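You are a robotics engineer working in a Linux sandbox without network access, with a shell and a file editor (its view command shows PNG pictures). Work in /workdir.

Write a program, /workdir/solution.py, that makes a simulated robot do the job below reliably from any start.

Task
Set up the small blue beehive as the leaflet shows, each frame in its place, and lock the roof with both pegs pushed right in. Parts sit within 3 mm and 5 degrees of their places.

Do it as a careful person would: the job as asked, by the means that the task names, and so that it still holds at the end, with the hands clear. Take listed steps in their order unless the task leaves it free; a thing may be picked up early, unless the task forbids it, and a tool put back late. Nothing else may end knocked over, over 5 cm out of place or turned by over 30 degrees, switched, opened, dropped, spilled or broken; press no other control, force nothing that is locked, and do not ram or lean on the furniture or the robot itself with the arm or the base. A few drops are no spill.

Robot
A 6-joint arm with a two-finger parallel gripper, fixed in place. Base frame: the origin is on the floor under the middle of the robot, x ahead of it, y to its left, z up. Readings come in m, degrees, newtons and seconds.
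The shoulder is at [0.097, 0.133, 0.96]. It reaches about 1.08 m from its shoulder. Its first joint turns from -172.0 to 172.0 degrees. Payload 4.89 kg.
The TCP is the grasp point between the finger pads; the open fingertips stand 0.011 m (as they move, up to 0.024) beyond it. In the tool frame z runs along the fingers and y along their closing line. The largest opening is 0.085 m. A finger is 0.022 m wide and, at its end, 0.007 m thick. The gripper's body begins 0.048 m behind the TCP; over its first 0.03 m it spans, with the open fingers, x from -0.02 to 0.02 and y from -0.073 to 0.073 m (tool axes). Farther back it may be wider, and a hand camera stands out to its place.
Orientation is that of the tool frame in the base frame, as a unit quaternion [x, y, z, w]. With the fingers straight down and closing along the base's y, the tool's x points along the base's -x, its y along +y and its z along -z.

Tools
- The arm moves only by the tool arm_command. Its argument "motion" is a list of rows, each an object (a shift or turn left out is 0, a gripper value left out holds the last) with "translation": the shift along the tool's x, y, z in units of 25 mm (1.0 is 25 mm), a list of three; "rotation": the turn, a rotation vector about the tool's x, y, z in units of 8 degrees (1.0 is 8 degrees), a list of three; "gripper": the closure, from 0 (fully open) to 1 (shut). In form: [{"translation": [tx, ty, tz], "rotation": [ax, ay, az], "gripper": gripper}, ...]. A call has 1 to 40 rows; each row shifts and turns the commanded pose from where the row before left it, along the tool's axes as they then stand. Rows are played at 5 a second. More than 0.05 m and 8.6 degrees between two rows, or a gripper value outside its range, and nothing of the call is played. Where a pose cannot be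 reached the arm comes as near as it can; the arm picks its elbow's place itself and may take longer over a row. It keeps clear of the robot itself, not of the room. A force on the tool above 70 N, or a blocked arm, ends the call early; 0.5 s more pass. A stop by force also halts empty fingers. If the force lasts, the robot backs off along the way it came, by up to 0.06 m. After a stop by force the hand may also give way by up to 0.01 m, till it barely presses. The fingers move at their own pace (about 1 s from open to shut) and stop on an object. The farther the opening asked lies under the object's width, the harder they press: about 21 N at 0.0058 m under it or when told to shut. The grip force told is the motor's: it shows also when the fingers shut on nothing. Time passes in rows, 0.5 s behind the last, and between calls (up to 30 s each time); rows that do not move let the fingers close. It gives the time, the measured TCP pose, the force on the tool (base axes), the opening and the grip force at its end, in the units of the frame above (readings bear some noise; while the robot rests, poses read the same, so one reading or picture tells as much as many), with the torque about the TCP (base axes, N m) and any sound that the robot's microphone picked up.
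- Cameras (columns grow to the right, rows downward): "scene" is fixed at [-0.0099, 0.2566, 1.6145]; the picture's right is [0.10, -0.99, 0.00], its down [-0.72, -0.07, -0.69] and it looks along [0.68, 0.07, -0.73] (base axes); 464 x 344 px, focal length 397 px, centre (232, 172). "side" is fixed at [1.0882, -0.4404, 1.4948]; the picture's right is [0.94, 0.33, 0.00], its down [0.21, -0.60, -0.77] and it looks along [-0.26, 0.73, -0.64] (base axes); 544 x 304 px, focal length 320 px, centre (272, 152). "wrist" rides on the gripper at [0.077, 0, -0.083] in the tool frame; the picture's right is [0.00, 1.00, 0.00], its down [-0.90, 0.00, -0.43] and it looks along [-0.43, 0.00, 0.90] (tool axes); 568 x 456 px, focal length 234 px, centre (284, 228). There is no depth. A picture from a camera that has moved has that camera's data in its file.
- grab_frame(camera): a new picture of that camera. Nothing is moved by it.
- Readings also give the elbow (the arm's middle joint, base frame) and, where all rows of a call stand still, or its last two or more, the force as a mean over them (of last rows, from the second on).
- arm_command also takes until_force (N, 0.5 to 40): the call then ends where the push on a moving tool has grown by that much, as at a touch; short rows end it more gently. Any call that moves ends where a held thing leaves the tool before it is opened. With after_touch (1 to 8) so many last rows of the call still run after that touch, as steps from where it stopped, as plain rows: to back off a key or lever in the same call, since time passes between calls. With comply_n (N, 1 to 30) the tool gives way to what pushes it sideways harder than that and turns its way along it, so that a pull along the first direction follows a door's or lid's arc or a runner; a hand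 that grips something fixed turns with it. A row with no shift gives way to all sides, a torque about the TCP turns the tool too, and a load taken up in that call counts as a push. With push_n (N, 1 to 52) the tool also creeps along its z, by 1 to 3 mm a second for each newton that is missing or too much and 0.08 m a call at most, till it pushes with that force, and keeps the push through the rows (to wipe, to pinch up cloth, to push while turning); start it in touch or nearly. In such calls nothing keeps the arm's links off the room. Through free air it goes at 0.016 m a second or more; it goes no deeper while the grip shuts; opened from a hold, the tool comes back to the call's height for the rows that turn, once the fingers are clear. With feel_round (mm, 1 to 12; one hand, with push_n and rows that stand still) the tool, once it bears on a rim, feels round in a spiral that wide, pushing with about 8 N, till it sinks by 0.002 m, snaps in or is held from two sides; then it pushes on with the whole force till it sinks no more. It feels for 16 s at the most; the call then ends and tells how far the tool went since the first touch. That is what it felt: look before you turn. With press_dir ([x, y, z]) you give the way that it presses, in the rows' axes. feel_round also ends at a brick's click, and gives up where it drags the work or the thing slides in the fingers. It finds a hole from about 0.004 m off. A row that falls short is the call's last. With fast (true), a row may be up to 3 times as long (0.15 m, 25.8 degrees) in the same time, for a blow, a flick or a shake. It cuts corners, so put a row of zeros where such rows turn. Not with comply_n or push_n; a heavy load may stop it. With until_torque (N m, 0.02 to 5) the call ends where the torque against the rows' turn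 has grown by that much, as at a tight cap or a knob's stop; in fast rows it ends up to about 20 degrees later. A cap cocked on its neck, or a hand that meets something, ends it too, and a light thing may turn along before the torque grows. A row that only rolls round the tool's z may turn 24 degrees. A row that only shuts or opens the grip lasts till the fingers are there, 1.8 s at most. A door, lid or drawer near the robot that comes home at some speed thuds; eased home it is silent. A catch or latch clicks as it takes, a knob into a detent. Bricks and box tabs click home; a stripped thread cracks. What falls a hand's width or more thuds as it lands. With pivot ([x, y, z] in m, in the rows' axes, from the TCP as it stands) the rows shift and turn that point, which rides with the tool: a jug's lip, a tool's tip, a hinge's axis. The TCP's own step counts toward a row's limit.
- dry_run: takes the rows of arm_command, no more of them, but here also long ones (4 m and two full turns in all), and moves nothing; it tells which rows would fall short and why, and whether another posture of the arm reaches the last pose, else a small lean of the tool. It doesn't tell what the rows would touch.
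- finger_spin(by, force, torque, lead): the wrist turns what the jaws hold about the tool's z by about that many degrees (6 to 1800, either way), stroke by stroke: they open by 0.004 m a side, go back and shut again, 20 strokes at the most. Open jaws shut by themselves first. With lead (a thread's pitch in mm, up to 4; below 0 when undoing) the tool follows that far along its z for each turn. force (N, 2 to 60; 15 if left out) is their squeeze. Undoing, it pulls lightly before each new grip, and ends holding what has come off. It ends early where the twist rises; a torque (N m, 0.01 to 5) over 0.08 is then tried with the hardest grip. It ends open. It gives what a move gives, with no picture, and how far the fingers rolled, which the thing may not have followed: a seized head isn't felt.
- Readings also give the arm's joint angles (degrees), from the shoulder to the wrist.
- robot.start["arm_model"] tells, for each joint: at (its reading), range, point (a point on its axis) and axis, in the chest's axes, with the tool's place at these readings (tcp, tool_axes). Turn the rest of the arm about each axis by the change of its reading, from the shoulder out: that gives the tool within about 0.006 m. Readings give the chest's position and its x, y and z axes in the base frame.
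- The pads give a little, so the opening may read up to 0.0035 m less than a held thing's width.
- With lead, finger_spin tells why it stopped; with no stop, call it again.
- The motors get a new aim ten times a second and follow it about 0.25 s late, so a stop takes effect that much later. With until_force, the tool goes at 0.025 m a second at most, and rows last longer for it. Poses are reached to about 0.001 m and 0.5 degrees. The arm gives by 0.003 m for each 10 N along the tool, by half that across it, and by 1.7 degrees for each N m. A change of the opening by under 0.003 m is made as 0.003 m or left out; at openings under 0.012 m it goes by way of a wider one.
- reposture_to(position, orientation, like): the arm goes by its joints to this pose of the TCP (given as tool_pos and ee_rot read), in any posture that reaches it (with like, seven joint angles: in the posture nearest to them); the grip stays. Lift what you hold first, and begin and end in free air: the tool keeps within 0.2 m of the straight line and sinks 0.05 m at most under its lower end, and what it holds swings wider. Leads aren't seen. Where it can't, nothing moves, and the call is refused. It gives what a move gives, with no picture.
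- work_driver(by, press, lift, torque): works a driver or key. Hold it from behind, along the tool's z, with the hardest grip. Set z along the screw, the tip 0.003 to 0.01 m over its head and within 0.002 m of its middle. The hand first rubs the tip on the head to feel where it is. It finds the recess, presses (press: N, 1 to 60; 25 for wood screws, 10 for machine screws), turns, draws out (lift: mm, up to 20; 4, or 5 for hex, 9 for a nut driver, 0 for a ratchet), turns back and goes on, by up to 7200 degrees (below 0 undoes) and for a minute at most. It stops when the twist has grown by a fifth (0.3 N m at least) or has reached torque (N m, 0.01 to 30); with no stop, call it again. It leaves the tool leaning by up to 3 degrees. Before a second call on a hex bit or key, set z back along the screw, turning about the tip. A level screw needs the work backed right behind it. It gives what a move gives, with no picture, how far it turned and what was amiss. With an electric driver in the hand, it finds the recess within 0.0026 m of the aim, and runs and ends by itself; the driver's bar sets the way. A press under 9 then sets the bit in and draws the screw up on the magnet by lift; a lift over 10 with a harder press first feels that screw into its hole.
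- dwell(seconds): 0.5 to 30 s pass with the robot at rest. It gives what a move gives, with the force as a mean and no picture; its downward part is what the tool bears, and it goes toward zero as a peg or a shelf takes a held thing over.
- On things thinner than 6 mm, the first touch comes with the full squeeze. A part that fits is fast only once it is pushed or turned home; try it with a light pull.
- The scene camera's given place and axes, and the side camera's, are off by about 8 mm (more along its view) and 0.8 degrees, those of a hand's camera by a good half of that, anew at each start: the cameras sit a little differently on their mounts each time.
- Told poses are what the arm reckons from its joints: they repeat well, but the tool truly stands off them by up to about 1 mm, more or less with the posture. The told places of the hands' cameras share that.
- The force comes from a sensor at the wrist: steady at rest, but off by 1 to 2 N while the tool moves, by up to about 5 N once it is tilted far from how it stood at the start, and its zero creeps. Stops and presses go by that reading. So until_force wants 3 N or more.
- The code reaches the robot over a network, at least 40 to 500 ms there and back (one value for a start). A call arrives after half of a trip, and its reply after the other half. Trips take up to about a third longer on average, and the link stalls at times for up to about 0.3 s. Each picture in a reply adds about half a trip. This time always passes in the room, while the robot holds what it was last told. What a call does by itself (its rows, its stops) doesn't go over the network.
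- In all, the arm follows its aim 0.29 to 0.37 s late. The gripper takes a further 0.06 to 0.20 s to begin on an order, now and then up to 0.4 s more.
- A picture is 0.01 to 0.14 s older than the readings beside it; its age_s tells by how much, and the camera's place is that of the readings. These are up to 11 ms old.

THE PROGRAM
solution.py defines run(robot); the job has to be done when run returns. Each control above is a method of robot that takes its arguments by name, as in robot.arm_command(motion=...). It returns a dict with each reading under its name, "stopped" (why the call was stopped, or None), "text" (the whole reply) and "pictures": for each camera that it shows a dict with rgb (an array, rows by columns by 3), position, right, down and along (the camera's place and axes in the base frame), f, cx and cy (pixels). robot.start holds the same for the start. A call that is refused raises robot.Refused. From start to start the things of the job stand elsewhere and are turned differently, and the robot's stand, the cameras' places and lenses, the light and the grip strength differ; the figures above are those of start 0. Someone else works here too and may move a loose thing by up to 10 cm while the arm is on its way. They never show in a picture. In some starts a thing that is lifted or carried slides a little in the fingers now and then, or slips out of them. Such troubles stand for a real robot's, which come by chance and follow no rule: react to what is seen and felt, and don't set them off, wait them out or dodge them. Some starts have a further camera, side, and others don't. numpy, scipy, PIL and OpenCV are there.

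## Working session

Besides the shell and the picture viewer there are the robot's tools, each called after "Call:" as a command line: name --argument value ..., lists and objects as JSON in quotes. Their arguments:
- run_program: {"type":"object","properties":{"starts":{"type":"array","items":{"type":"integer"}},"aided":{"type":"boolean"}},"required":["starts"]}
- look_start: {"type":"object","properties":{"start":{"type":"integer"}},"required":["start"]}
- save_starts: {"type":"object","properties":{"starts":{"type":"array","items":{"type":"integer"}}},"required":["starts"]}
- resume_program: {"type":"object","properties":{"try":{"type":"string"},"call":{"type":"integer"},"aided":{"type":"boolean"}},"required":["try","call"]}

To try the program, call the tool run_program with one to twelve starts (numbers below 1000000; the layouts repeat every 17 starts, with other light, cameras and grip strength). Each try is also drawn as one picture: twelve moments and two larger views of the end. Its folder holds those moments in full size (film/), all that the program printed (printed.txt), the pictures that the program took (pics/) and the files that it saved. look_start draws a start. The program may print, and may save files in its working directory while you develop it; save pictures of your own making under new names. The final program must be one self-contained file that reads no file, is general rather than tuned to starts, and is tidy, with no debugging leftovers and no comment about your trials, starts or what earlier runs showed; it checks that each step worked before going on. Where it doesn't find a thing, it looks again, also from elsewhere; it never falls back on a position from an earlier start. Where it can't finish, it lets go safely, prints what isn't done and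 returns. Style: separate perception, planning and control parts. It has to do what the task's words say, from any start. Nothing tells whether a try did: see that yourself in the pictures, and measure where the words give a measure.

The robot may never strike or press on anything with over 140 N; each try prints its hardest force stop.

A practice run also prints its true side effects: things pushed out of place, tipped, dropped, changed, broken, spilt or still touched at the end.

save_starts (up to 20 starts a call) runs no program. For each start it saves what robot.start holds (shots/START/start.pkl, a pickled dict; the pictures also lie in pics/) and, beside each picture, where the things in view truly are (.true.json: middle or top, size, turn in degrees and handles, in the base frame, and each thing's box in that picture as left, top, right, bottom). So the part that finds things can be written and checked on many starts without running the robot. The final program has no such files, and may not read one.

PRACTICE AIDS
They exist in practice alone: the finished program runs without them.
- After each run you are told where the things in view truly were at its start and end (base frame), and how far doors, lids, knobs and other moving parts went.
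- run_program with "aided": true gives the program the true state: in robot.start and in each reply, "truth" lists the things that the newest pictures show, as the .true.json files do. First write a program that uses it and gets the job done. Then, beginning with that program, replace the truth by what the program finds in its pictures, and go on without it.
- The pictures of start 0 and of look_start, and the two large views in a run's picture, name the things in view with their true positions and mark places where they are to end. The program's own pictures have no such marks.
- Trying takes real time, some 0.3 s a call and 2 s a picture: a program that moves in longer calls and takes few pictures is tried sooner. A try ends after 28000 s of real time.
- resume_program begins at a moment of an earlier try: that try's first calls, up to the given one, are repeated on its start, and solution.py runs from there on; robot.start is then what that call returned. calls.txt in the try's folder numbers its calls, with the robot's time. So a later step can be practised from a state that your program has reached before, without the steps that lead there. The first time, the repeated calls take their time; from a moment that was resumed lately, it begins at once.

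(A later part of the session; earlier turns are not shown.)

```bash
cd /workdir && wc -l src/*.py && cat src/i_job.py
```

```text
   270 src/a_geometry.py
   157 src/b_shapes.py
   305 src/c_vision.py
   426 src/d_detect.py
    86 src/e_kinematics.py
   139 src/f_clearance.py
   207 src/g_grips.py
    85 src/h_control.py
   379 src/i_job.py
  2054 total
# ======================================================================================
# The job
# ======================================================================================

TRIES = 4
TALLEST = 125 * MM
HIVE_SIGHTS = [((0, 0, 116), 0.2, 0, -15), ((0, 0, 116), 0.2, -60, 5), ((0, 0, 116), 0.2, -130, -10),
               ((0, -40, 90), 0.25, 0, 25), ((0, 0, 116), 0.2, 60, 5), ((0, 0, 116), 0.2, 130, -10)]
NUDGES = [(0, 0), (0, 0), (1, 0), (-1, 0), (0, 1), (0, -1), (2, 0), (-2, 0)]
SURVEY = [(-350, 70, 60), (-200, 70, 60), (-330, -120, 0), (-120, -120, 0), (80, -120, 0), (260, -120, 0),
          (420, -100, 0), (350, 70, 60), (200, 90, 60)]


class Mishap(Exception):
    """Something went otherwise than planned."""


class Job:
    def __init__(self, robot):
        self.start = robot.start
        self.planner = Planner(robot.start)
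        self.handling = Handling(self.planner)
        self.arm = Arm(robot, self.planner.bracket)
        self.steps = leaflet()
        self.scene = None
        self.held = None
        self.width, self.gripped = 0.0, None

    # ---------------------------------------------------------------- moving about

    def load(self):
        return Load(self.arm.opening) if self.held is None else Load(self.width, self.held.shape, self.held.local)

    def check_hold(self):
        if self.held is not None and self.arm.opening < self.width - 5 * MM:
            raise Mishap(f"the {self.held.kind} slipped out")

    def follow(self, legs):
        arrived = self.arm.follow(legs, self.held is not None)
        self.check_hold()
        if not arrived:
            raise Mishap("the arm did not get through")

    def travel(self, tool, unseen=()):
        """Goes to a pose by a free way, if possible high over the table. Tells whether there was a way."""
        bodies = [*self.scene.bodies(self.held), *unseen]
        for beneath in ([self.scene.blanket(TALLEST)], [])[self.held is not None:]:
            legs = self.planner.route(self.arm.at, tool, self.load(), bodies, beneath)
            if legs is not None:
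                self.follow(legs)
                return True
        return False

    def visit(self, point, distance, heading=0, lean=-15, height=TALLEST, shows=None):
        """A view of a point, taken from above everything of this height; None if there is no place for it."""
        unseen = [self.scene.blanket(height)]
        for tool in self.planner.viewpoints(point, distance, yaw_of(self.scene.bench) + 90 + heading, lean):
            if (self.planner.free(tool, self.load(), self.scene.bodies(self.held) + unseen) > 15 * MM
                    and (shows is None or shows((tool @ self.planner.bracket)[:3, 3])) and self.travel(tool, unseen)):
                return self.arm.look()
        return None

    def back_off(self, distance=STANDOFF):
        """Draws the empty hand back from what it is at."""
        start = self.handling.standoff(self.arm.at, self.load(), self.scene.bodies(), distance)
        self.follow([line(self.arm.at, self.arm.at @ shift(z=-distance / 2) if start is None else start)])

    # ---------------------------------------------------------------- finding things

    def room_views(self):
        """Pictures of the room: those of the start first, then new ones from high up all round the robot."""
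        top = tool_pose(self.start)
        for name, picture in self.start["pictures"].items():
            yield View(picture, top, self.start["gripper_width"]) if name == "wrist" else View(picture)
        for bearing in (0, 40, -40, 80, -80):
            tool = hand_pose(self.planner.arm.foot * (1, 1, 0) + apply(turn(Z, bearing), (0.5, 0, top[2, 3] + 0.1)),
                             bearing)
            legs = self.planner.route(self.arm.at, tool, self.load(), [], [([box((-2000, 2000), (-2000, 2000), (-500, -30))], pose(top[:3, 3]))])
            if legs is not None:
                self.follow(legs)
                yield self.arm.look()

    def find_hive(self):
        """Finds the hive, and with it the hand camera's true place."""
        for room in self.room_views():
            for rough in spot_hive(room, self.start["tool_pos"][2]):
                away = rough[:3, 1] @ (rough[:3, 3] - self.planner.arm.foot) > 0
                self.scene = Scene(rough @ turn(Z, 0 if away else 180))
                view = self.visit(apply(rough, (0, 0, 116 * MM)), 0.36, lean=-10, height=200 * MM)
                found = view and sight_hive(view, self.scene.bench)
                if not found or not found.good(0.6):
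                    continue
                self.scene = Scene(found.at)
                views = [view] + [self.visit(apply(found.at, MM * np.array(point)), *sight)
                                  for point, *sight in HIVE_SIGHTS]
                views = [view for view in views if view]
                found, mount = calibrate(views, found.at)
                if found.good(0.6):
                    self.scene, self.arm.mount = Scene(found.at), mount
                    return views
        raise Mishap("the hive was not found")

    def survey(self, views=(), heading=0, distance=0.29):
        """Looks over the whole board and takes stock of the parts that are not known yet."""
        bench = self.scene.bench
        views = [*views, *(self.visit(apply(bench, MM * np.array(spot)), distance, heading) for spot in SURVEY)]
        views = [view for view in views if view]
        if not self.scene.parts("board"):
            self.scene.add_board(views)
        self.scene.add_parts(views, apply(bench, (0.02, -0.04, 0)), (1.2, 0.6))

    def search(self, kind, near):
        """Looks for a missing part round a point, then all over the table, each from more than one side."""
        known, views = len(self.scene.parts(kind)), []
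        for offset, heading in (((0, 0), 0), ((-0.08, 0.05), 50), ((0.08, 0.05), -50)) if near is not None else ():
            view = self.visit(near + self.scene.bench[:3, :2] @ offset, 0.27, heading)
            views += [view] if view else []
            self.scene.add_parts(views, near, (0.5, 0.5))
            if len(self.scene.parts(kind)) > known:
                return
        for heading, distance in ((0, 0.29), (60, 0.26), (-60, 0.33)):
            self.survey((), heading, distance)
            if len(self.scene.parts(kind)) > known:
                return

    def lose(self, part):
        """Forgets where a part is, and looks for it again."""
        self.scene.things.remove(part)
        self.search(part.kind, part.middle)

    def inspect(self, point):
        """Views of a point from three sides."""
        views = [self.visit(point, 0.21, heading, lean) for heading, lean in ((0, 20), (70, 5), (-70, 5))]
        return [view for view in views if view]

    def view_side(self, at, least):
        """A view of the side of the roof that is the front for this pose of it, if there is one so square on."""
        marks, bodies = apply(at, ROOF_FRONT.points[::3]), self.scene.occluders()

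        def shows(eye):
            return np.mean((unit(eye - marks) @ -at[:3, 1]) * ~hidden(eye, marks, bodies)) > least

        return self.visit(apply(at, MM * np.array((0, -75, 40))), 0.27, yaw_of(at) - yaw_of(self.scene.bench), 20,
                          shows=shows)

    def orient_roof(self, roof):
        """Finds out which long side of the roof is its front, from the holes and the number on it."""
        for least, angle in itertools.product((0.55, 0.4, 0.25), (0, 180)):
            view = self.view_side(roof.at @ turn(Z, angle), least)
            if view is None:
                continue
            if not self.scene.track(roof, [view]):
                self.lose(roof)
                raise Mishap("the roof is not where it was")
            found = check(ROOF_FRONT, [view], roof.at @ turn(Z, angle), self.scene.occluders(roof))
            if found.count >= 30 and not 0.3 < found.support < 0.5:
                roof.at = roof.at @ turn(Z, angle if found.support > 0.4 else angle + 180)
                return

    def choose(self, step):
        """The loose part for a step: of two alike, the nearer one."""
        for searched in (False, True):
            loose = [part for part in self.scene.parts(step.kind) if part.base is None]
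            if loose:
                return min(loose, key=lambda part: np.linalg.norm(part.middle - self.scene.hive.middle))
            if not searched:
                self.search(step.kind, None)
        raise Mishap(f"no {step.kind} was found")

    # ---------------------------------------------------------------- taking a part

    def review(self, part):
        """Looks at a part and what lies round it. Whatever has left its place is looked for again."""
        view = self.arm.look()
        if not self.scene.track(part, [view]):
            lost = [part]
        else:
            lost = [thing for thing in self.scene.things if thing.kind in SHAPES and thing.base is None
                    and thing is not part and np.linalg.norm(thing.middle - part.middle) < 0.2
                    and self.scene.gone(thing, view)]
        if lost:
            self.back_off()
            self.lose(lost[0])
            raise Mishap(f"the {lost[0].kind} is not where it was")

    def come_to(self, part, step):
        """Brings the open hand before a part. Gives the way to take it and the step that the grip is for."""
        for _ in range(3):
            transfer, target = self.handling.plan(part, step, self.scene)
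            if transfer is None:
                break
            planned = part.at = part.at @ transfer.symmetry
            load, bodies = Load(transfer.opening), self.scene.bodies(part)
            if not self.travel(self.handling.standoff(planned @ transfer.tool, load, bodies)):
                break
            self.arm.open(transfer.opening)
            self.review(part)
            distance, angle = gap(planned @ transfer.tool, part.at @ transfer.tool)
            if distance < 4 * MM and (angle < 5 or part.kind == "cork"):
                if part.kind == "cork":
                    part.at = pose(part.at[:3, 3], planned[:3, :3])
                self.follow([line(self.arm.at, part.at @ inverse(planned) @ self.arm.at)])
                return transfer, target
        raise Mishap(f"the hand cannot get at the {part.kind}")

    def take(self, part, step):
        """Takes a part and lifts it a little. Gives the step that the grip is for."""
        transfer, target = self.come_to(part, step)
        for _ in range(2):
            aim = part.at @ transfer.tool
            self.arm.feel(aim, 5, 4 * MM)
            if gap(self.arm.at, aim)[0] > 2.5 * MM:
                self.back_off()
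                raise Mishap(f"the fingers met something at the {part.kind}")
            self.review(part)
            if gap(aim, part.at @ transfer.tool)[0] > 3 * MM:
                self.back_off()
                raise Mishap(f"the {part.kind} is not quite where it was")
            if gap(self.arm.at, part.at @ transfer.tool)[0] < 1.2 * MM:
                break
        off = untwist(inverse(part.at @ transfer.tool) @ self.arm.at) * (1, 0, 1, 0, 1, 0)
        self.arm.shut()
        if not -5 * MM < self.arm.opening - transfer.grip.width < 2.5 * MM:
            self.arm.open(transfer.opening)
            self.back_off()
            raise Mishap(f"the grip on the {part.kind} failed")
        self.held, self.width = part, transfer.grip.width
        part.base, part.local = self.arm, inverse(transfer.grip.tool @ twist(off))
        self.gripped = part.local
        self.arm.feel(shift(z=12 * MM) @ self.arm.at, 14, 3 * MM)
        self.check_hold()
        return target

    # ---------------------------------------------------------------- putting it in

    def tool_for(self, step, distance):
        """Where the tool is when the held part is this far before its place."""
        return self.scene.parts(step.site)[0].at @ step.before(distance) @ inverse(self.held.local)

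    def track_site(self, step, views):
        site = self.scene.parts(step.site)[0]
        for thing in (site.base, site) if step.site != "board" else ():
            if thing is not None:
                self.scene.track(thing, views)

    def line_up(self, step, distance):
        """Holds the part before its place, by what the camera sees of both."""
        for _ in range(3):
            aim = self.tool_for(step, distance)
            if gap(self.arm.aim, aim)[0] > 1 * MM:
                self.follow([line(self.arm.at, aim)])
            view = self.arm.look()
            self.gripped = self.scene.track_held(self.held, view, self.gripped)
            self.track_site(step, [view])
            if gap(aim, self.tool_for(step, distance))[0] < 2 * MM:
                break

    def put_in(self, step):
        """Brings the held part into its place, as far as the fingers can go with it."""
        if not self.travel(self.tool_for(step, step.stops[0])):
            raise Mishap(f"there is no way for the {step.kind}")
        for distance in step.stops[:-1]:
            self.line_up(step, distance)
        way = self.scene.parts(step.site)[0].at[:3, :3] @ step.way
        for ahead, aside in NUDGES:
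            self.line_up(step, step.stops[-1])
            side = self.arm.at[:3, 1]
            nudge = pose(MM * (ahead * np.cross(side, way) + aside * side))
            early = self.handling.release_gap(self.tool_for(step, 0), self.width, way, self.scene.bodies(self.held))
            if early is None:
                break
            self.follow([line(self.arm.at, nudge @ self.tool_for(step, step.stops[-1]))])
            self.arm.feel(nudge @ self.tool_for(step, early or -2.5 * MM), 4, 1.5 * MM)
            self.check_hold()
            if (self.tool_for(step, early) - self.arm.at)[:3, 3] @ way < 2.2 * MM:
                if early:
                    self.arm.trim(self.tool_for(step, early), side)
                return
        self.follow([line(self.arm.at, self.tool_for(step, step.stops[0]))])
        raise Mishap(f"the {step.kind} does not go in")

    def sits(self, part, step, views):
        """Whether the views show the part in its place; None if they do not show it."""
        site = self.scene.parts(step.site)[0]
        self.track_site(step, views)
        if not self.scene.track_placed(part, views, [site.at @ pose(-MM * short * step.way) @ step.rest
                                                     for short in (0, 5, 10, 16)]):
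            return None
        off = apply(part.local, part.shape.middle) - apply(step.rest, part.shape.middle)
        if part.kind == "peg":
            return np.linalg.norm(off * (1, 0.3, 1)) < 3 * MM
        return np.linalg.norm(off) < 2.5 * MM and np.degrees(np.arccos(part.local[:3, 2] @ step.rest[:3, 2])) < 4

    def let_go(self, step):
        """Lets go of the part in its place, draws back, and tells whether the part sits there."""
        part = self.held
        self.arm.open(self.width + 4 * MM)
        self.held = None
        part.attach(self.scene.parts(step.site)[0])
        part.local = step.rest
        self.back_off()
        views = [self.arm.look()]
        if part.kind == "roof":
            views += filter(None, [self.view_side(part.at, 0.4)])
        sits = self.sits(part, step, views)
        if not sits:
            views += self.inspect(apply(part.at, part.shape.top))
            sits = self.sits(part, step, views)
        if part.kind == "roof" and sits and check(ROOF_FRONT, views, part.at).support < 0.3:
            part.at, sits = part.at @ turn(Z, 180), False
        if sits and step.site != "board":
            return True
        part.attach(None)
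        if sits is None:
            self.lose(part)
        return False

    def push_home(self, step):
        """Pushes a peg right in with the shut fingers. Tells whether it is in, by touch and by sight."""
        roof = self.scene.parts("roof")[0]
        self.arm.shut()

        def tool(distance):
            return roof.at @ step.before(distance) @ PEG_PUSH.tool

        if not self.travel(tool(25 * MM)):
            raise Mishap("there is no way to the peg")
        self.track_site(step, [self.arm.look()])
        self.arm.feel(tool(-3 * MM), 3.5, 1.5 * MM)
        short = (tool(0) - self.arm.at)[:3, 3] @ roof.at[:3, 1]
        self.follow([line(self.arm.at, tool(25 * MM))])
        return short < 1.5 * MM

    # ---------------------------------------------------------------- the whole

    def recover(self):
        """Empties the hand after a mishap."""
        part, self.held = self.held, None
        if part is not None:
            part.attach(None)
            self.arm.open(self.width + 4 * MM)
            self.back_off()
            self.lose(part)

    def carry_out(self, step):
        for _ in range(TRIES):
            try:
                part = self.choose(step)
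                if part.kind == "roof":
                    self.orient_roof(part)
                if self.let_go_after(self.take(part, step)):
                    step.part = part
                    return
            except Mishap as mishap:
                print(f"{step.name}: {mishap}")
                self.recover()
        raise Mishap("too many tries")

    def let_go_after(self, target):
        self.put_in(target)
        return self.let_go(target)

    def run(self):
        try:
            self.survey(self.find_hive())
            for step in self.steps:
                self.carry_out(step)
                print(f"done: {step.name}")
            for step in self.steps[-2:]:
                print("done: push", any(self.push_home(step) for _ in range(3)))
        except Mishap as mishap:
            print(f"gave up: {mishap}")
            print("not done: " + ", ".join(step.name for step in self.steps if step.part is None))
        if self.scene is not None:
            self.visit(self.scene.hive.middle, 0.4, lean=10)


def run(robot):
    Job(robot).run()
```

```bash
cd /workdir && cat src/g_grips.py && cat src/h_control.py
```

```text
# ======================================================================================
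# Planning: the leaflet's steps, and grips for them
# ======================================================================================

STANDOFF = 0.07


class Step:
    """A part's place in the thing that takes it, the way it goes in, and how far before it to stop and look (mm)."""

    def __init__(self, name, kind, site, place, stops, way=-Z):
        self.name, self.kind, self.site = name, kind, site
        self.place, self.way, self.stops = place, way, MM * np.array(stops)
        self.rest = place @ shift(0, -1 * MM, -1 * MM) @ turn(X, 7) if kind == "peg" else place
        self.part = None

    def before(self, distance):
        """The part's pose in its site, this far before its place."""
        return pose(-distance * self.way) @ self.place


def leaflet():
    def place(*millimetres):
        return pose(MM * np.array(millimetres))

    frames = [("honey frame", 1), ("honey frame", 4), ("wax frame", 2), ("wax frame", 3), ("feeder", 5)]
    return [Step("gate in its guides", "gate", "hive", place(0, -72, 12), (36,)),
            *(Step(f"{kind} in slot {slot}", kind, "hive", place(36 * (slot - 3), 0, 110), (105, 26))
              for kind, slot in frames),
            Step("crown board on the hive", "crown board", "hive", place(0, 0, 111), (70, 14)),
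            Step("cork in the round hole", "cork", "crown board", place(72, 0, 2), (45, 17)),
            Step("queen cage in the slot", "queen cage", "crown board", place(-18, 0, -29), (75, 47)),
            Step("roof on the hive", "roof", "hive", place(0, 0, 75), (85,)),
            Step("left peg in", "peg", "roof", place(-54, -75, 11), (60, 27), Y),
            Step("right peg in", "peg", "roof", place(54, -75, 11), (60, 27), Y)]


class Grip:
    """A way to hold a part: its width there (mm), and the hand's pose at the fingertips in the part's frame."""

    def __init__(self, width, tips, cost=0.0):
        self.width, self.tips, self.cost = width * MM, tips, cost
        self.tool = self.swayed(0)

    def swayed(self, degrees):
        """The tool's pose when it is tipped sideways about the pads; the part rights itself as it is lifted."""
        return self.tips @ shift(z=-6 * MM) @ turn(X, degrees) @ shift(z=6 * MM - fingertip(self.width))


def grip_over(width, x, lowest, heading, lean, cost=0.0):
    """A grip whose pads are centred over a spot on the part's x axis and reach down to a height."""
    tips = turn(Z, heading)[:3, 0] * 5 * np.tan(np.radians(lean)) + (x, 0, lowest + 11 * abs(np.sin(np.radians(lean))))
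    return Grip(width, hand_pose(MM * tips, heading, lean), cost + abs(lean) / 20)


def grip_before(width, farthest, lowest, lean, cost):
    """A grip that leans away from a wall behind the part: its pads reach to a limit in y and down to a height."""
    tips = (0, farthest - 11 * np.cos(np.radians(lean)), lowest + 11 * np.sin(np.radians(lean)))
    return Grip(width, hand_pose(MM * np.array(tips), 90, lean), cost)


def grips(kind):
    """The ways to hold a part of this kind for putting it in its place."""
    if kind == "gate":
        return [grip_before(48, 3, 32, lean, abs(lean - 20) / 10) for lean in (15, 20, 25)]
    if kind == "crown board":
        return [grip_over(20, 23, 14, heading, lean, 2 * abs(np.cos(np.radians(heading))))
                for heading in range(0, 360, 30) for lean in (0, 10)]
    if kind == "cork":
        return [grip_over(28, 0, 11.5, heading, lean, abs(heading - 90) / 90)
                for heading in (30, 60, 90, 120, 150) for lean in (0, 10)]
    if kind == "queen cage":
        standing = [grip_over(width, 0, 43, heading, lean)
                    for width, heading in ((16, 90), (16, 270), (36, 0), (36, 180)) for lean in (0, 10, 20)]
        return standing + [Grip(36, hand_pose(MM * np.array((-1.5, 0, 46.5)), heading, lean), 3)
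                           for heading, lean in ((0, 45), (180, -45))]
    if kind == "roof":
        return [grip_over(16, 0, 102, heading, lean) for heading in (0, 180) for lean in (0, 10, -10, 20, -20)]
    if kind == "peg":
        return [grip_before(16, -3.5, -6.5, lean, abs(lean - 25) / 10) for lean in (20, 25, 30)]
    return [grip_over(22, 0, -8, 90, lean) for lean in (0, 10)]


PEG_PUSH = grip_before(0, -24, -9.3, 25, 0)
PINCHES = {"peg": [(16, X, (0, -12, 0))],
           "queen cage": [(36, Y, (0, 0, 47)), (30, Y, (0, 0, 24)), (54, Z, (0, 0, 27)), (16, X, (0, 0, 48))],
           "gate": [(48, X, (0, 0, 34)), (8, Y, (0, 0, 40)), (52, Z, (0, 0, 26))],
           "cork": [(28, X, (0, 0, 16)), (23, Z, (0, 0, 11.5))]}


def moving_grips(kind):
    """Further grips, good enough to move a part to a better spot: from all round each pair of parallel sides."""
    found = grips(kind)
    for width, axis, centre in PINCHES.get(kind, ()):
        for sign, angle, depth in itertools.product((1, -1), range(0, 360, 15), (5, 2.5, 0)):
            across = np.roll(axis, 1)
            axes = np.column_stack([across, sign * axis, np.cross(across, sign * axis)])
            found.append(Grip(width, pose(MM * np.array(centre), axes) @ turn(Y, angle) @ shift(z=depth * MM),
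                              1 - depth / 5))
    return found


def symmetries(kind):
    """The turns after which a part looks and fits the same."""
    if kind == "cork":
        return [turn(Z, angle) for angle in range(0, 360, 15)]
    if kind == "peg":
        return [turn(Y, angle) for angle in range(0, 360, 90)]
    return [turn(Z, angle) for angle in ((0,) if kind in ("roof", "crown board") else (0, 180))]


class Transfer:
    """How to take a part: the turn that renames its sides, the grip, and the hand's sway and opening as it comes."""

    def __init__(self, symmetry, grip, sway, opening, cost):
        self.symmetry, self.grip, self.opening, self.cost = symmetry, grip, opening, cost
        self.tool = grip.swayed(sway)


class Handling:
    """Chooses grips that suit both where a part lies and where it is to go."""

    def __init__(self, planner):
        self.planner = planner

    def strain(self, tool):
        """A cost for poses near the ends of the arm's range."""
        (_, _, bend, _, _, roll), _ = self.planner.arm.solve(tool)
        return (roll / 150) ** 4 + 2 * ramp(bend, 35, 14)

    def standoff(self, tool, load, bodies, distance=STANDOFF):
        """A pose from which the hand gets to this one in a straight line, or None."""
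        margin = min(3 * MM, self.planner.free(tool, load, bodies) - 0.7 * MM)
        back = -tool[:3, 2]
        inward = -unit((tool[:3, 3] - self.planner.arm.foot) * (1, 1, 0))
        slide = tool[:3, 0] * (inward @ tool[:3, 0])
        for way, share in itertools.product((back, Z, unit(back + 0.4 * slide)), (1.0, 0.6)):
            start = pose(share * distance * way) @ tool
            if self.planner.passes(line(tool, start), load, bodies, margin, 7 * MM):
                return start
        return None

    def release_gap(self, tool, width, way, bodies):
        """How far before this pose the hand has to let go for its opening fingers to stay clear; None if too far."""
        load = Load(width + 4 * MM)
        for distance in MM * np.arange(0, 21):
            if self.planner.free(pose(-distance * way) @ tool, load, bodies) >= 0.8 * MM:
                return distance
        return None

    def takings(self, kind, at, choices, bodies):
        """Ways to take a part with these grips, each given with a cost: one way for each grip, the best first."""
        options = []
        for (grip, cost), symmetry, sway in itertools.product(choices, symmetries(kind), (0, 6, -6, 12, -12)):
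            tool = at @ symmetry @ grip.swayed(sway)
            if tool[2, 2] < -0.55 and self.planner.links(tool) is not None:
                cost += grip.cost + self.strain(tool) + abs(sway) / 2 + 1 + tool[2, 2]
                options += [Transfer(symmetry, grip, sway, min(WIDEST, grip.width + spare * MM), cost + more)
                            for spare, more in ((14, 0), (9, 0.5), (6, 1.5))]
        offered = set()
        for option in sorted(options, key=lambda option: option.cost):
            tool, load = at @ option.symmetry @ option.tool, Load(option.opening)
            if (option.grip not in offered and self.planner.free(tool, load, bodies) >= 0.8 * MM
                    and self.standoff(tool, load, bodies) is not None):
                offered.add(option.grip)
                yield option

    def placings(self, choices, step, site, bodies, most=20 * MM):
        """Those of the grips with which a part can be brought to its place, each with a cost."""
        found = []
        for grip in choices:
            tool, first = site @ step.place @ grip.tool, site @ step.before(step.stops[0]) @ grip.tool
            if tool[2, 2] < -0.55 and self.planner.links(tool) is not None and self.planner.links(first) is not None:
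                early = self.release_gap(tool, grip.width, site[:3, :3] @ step.way, bodies)
                if early is not None and early <= most:
                    found.append((grip, self.strain(tool) + early / (5 * MM)))
        return found

    def stagings(self, part, choices, scene):
        """Steps that set a part down on the board where one of these grips can take it, each with its cost."""
        board, bodies = scene.parts("board")[0], scene.bodies(part)
        others, options = scene.bodies(part, board)[2:], []
        for face, yaw in itertools.product(FACES[part.kind], range(0, 360, 45)):
            for x in (60, 0, 120, -60, 180, -120, -180, -240):
                place = flat_pose(x * MM, -110 * MM, face.height, yaw) @ face.to_part
                if clearance(apply(board.at @ place, part.shape.surface), 0, others) > 22 * MM:
                    taking = next(self.takings(part.kind, board.at @ place, choices, bodies), None)
                    if taking is not None:
                        options.append((taking.cost, Step("staging", part.kind, "board", place, (25,))))
                    break
        return options

    def plan(self, part, step, scene):
        """How to take a part and the step to take it to: its own step if a grip suits both, else a staging."""
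        bodies = scene.bodies(part)
        choices = self.placings(grips(part.kind), step, scene.parts(step.site)[0].at, bodies)
        direct = next(self.takings(part.kind, part.at, choices, bodies), None)
        if direct is not None:
            return direct, step
        moves = [(grip, 0) for grip in moving_grips(part.kind)]
        takings = list(itertools.islice(self.takings(part.kind, part.at, moves, bodies), 30))
        options = [(taking.cost + cost, taking, staging)
                   for cost, staging in self.stagings(part, choices, scene) for taking in takings]
        for _, taking, staging in sorted(options, key=lambda option: option[0]):
            if self.placings([taking.grip], staging, scene.parts("board")[0].at, bodies, 0):
                return taking, staging
        return None, None
# ======================================================================================
# Control
# ======================================================================================

ROW_SHIFT, ROW_TURN, MOST_ROWS = 0.025, 8.0, 40
AIM_SLACK = freedom(0.7, 0.35)
STILL = {"translation": [0.0, 0.0, 0.0]}


class Arm:
    """The arm and its gripper. Rows count from the pose last asked for, the aim, which the tool stands a little off."""

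    def __init__(self, robot, bracket):
        self.robot = robot
        self.bracket = bracket
        self.mount = np.eye(4)
        self.aim = tool_pose(robot.start)
        self.note(robot.start)

    def note(self, reply):
        self.at = tool_pose(reply)
        self.opening = reply["gripper_width"]
        self.force = np.array(reply["force"], float)
        self.moment = np.array(reply["moment"], float)
        self.stopped = reply.get("stopped")

    def play(self, poses, **options):
        """Runs through the poses, a row for each, and comes to rest. Tells whether nothing stopped it."""
        path = [self.aim, *poses]
        steps = [untwist(inverse(a) @ b) for a, b in zip(path, poses)]
        rows = [{"translation": (step[:3] / ROW_SHIFT).tolist(), "rotation": (np.degrees(step[3:]) / ROW_TURN).tolist()}
                for step in steps] + [STILL] * 2
        for first in range(0, len(rows), MOST_ROWS):
            self.note(self.robot.arm_command(motion=rows[first:first + MOST_ROWS], **options))
            if self.stopped:
                break
        self.aim = poses[-1]
        if self.stopped:
            self.aim = min((blend(a, b, share) for a, b in zip(path, poses) for share in np.linspace(0, 1, 6)),
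                           key=lambda tool: gap(tool, self.at)[0])
        self.aim = self.at @ twist(np.clip(untwist(inverse(self.at) @ self.aim), -AIM_SLACK, AIM_SLACK))
        return not self.stopped

    def follow(self, legs, laden=False):
        """Follows a route, easing in and out of each leg. Tells whether it got to the end."""
        step, turn_step = (0.02, 4.0) if laden else (0.03, 5.2)
        poses = []
        for leg in legs:
            shares = np.linspace(0, 1, int(max(leg.length / step, leg.angle / turn_step)) + 3)[1:]
            poses += [leg.along(share * share * (3 - 2 * share)) for share in shares]
        if not self.play(poses):
            return False
        distance, angle = gap(self.at, poses[-1])
        return distance < 4 * MM and angle < 2

    def feel(self, end, force, step=2 * MM, **options):
        """Goes straight to a pose in short rows, unless the push on the tool grows by the force on the way."""
        return self.play(line(self.aim, end).poses(step, 1.0)[1:], until_force=force, **options)

    def trim(self, end, axis):
        """Poses are reached to a millimetre only: asks for neighbouring ones until the tool is true along an axis."""
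        for _ in range(3):
            miss = (end - self.at)[:3, 3]
            if abs(miss @ axis) > 0.38 * MM:
                most = np.argmax(miss * axis * np.sign(miss @ axis))
                self.play([pose(MM * np.sign(miss[most]) * np.eye(3)[most]) @ self.aim])

    def open(self, width):
        closure = float(np.clip(1 - width / WIDEST, 0, 1))
        self.note(self.robot.arm_command(motion=[{"gripper": closure}]))

    def shut(self):
        self.open(0.0)

    def rest(self):
        self.note(self.robot.dwell(seconds=0.5))

    def look(self):
        view = View(self.robot.grab_frame(camera="wrist")["pictures"]["wrist"])
        self.at = view.told @ inverse(self.bracket)
        view.camera, view.tool, view.opening = view.told @ self.mount, self.at, self.opening
        return view

    def look_from(self, camera):
        return View(self.robot.grab_frame(camera=camera)["pictures"][camera])
```

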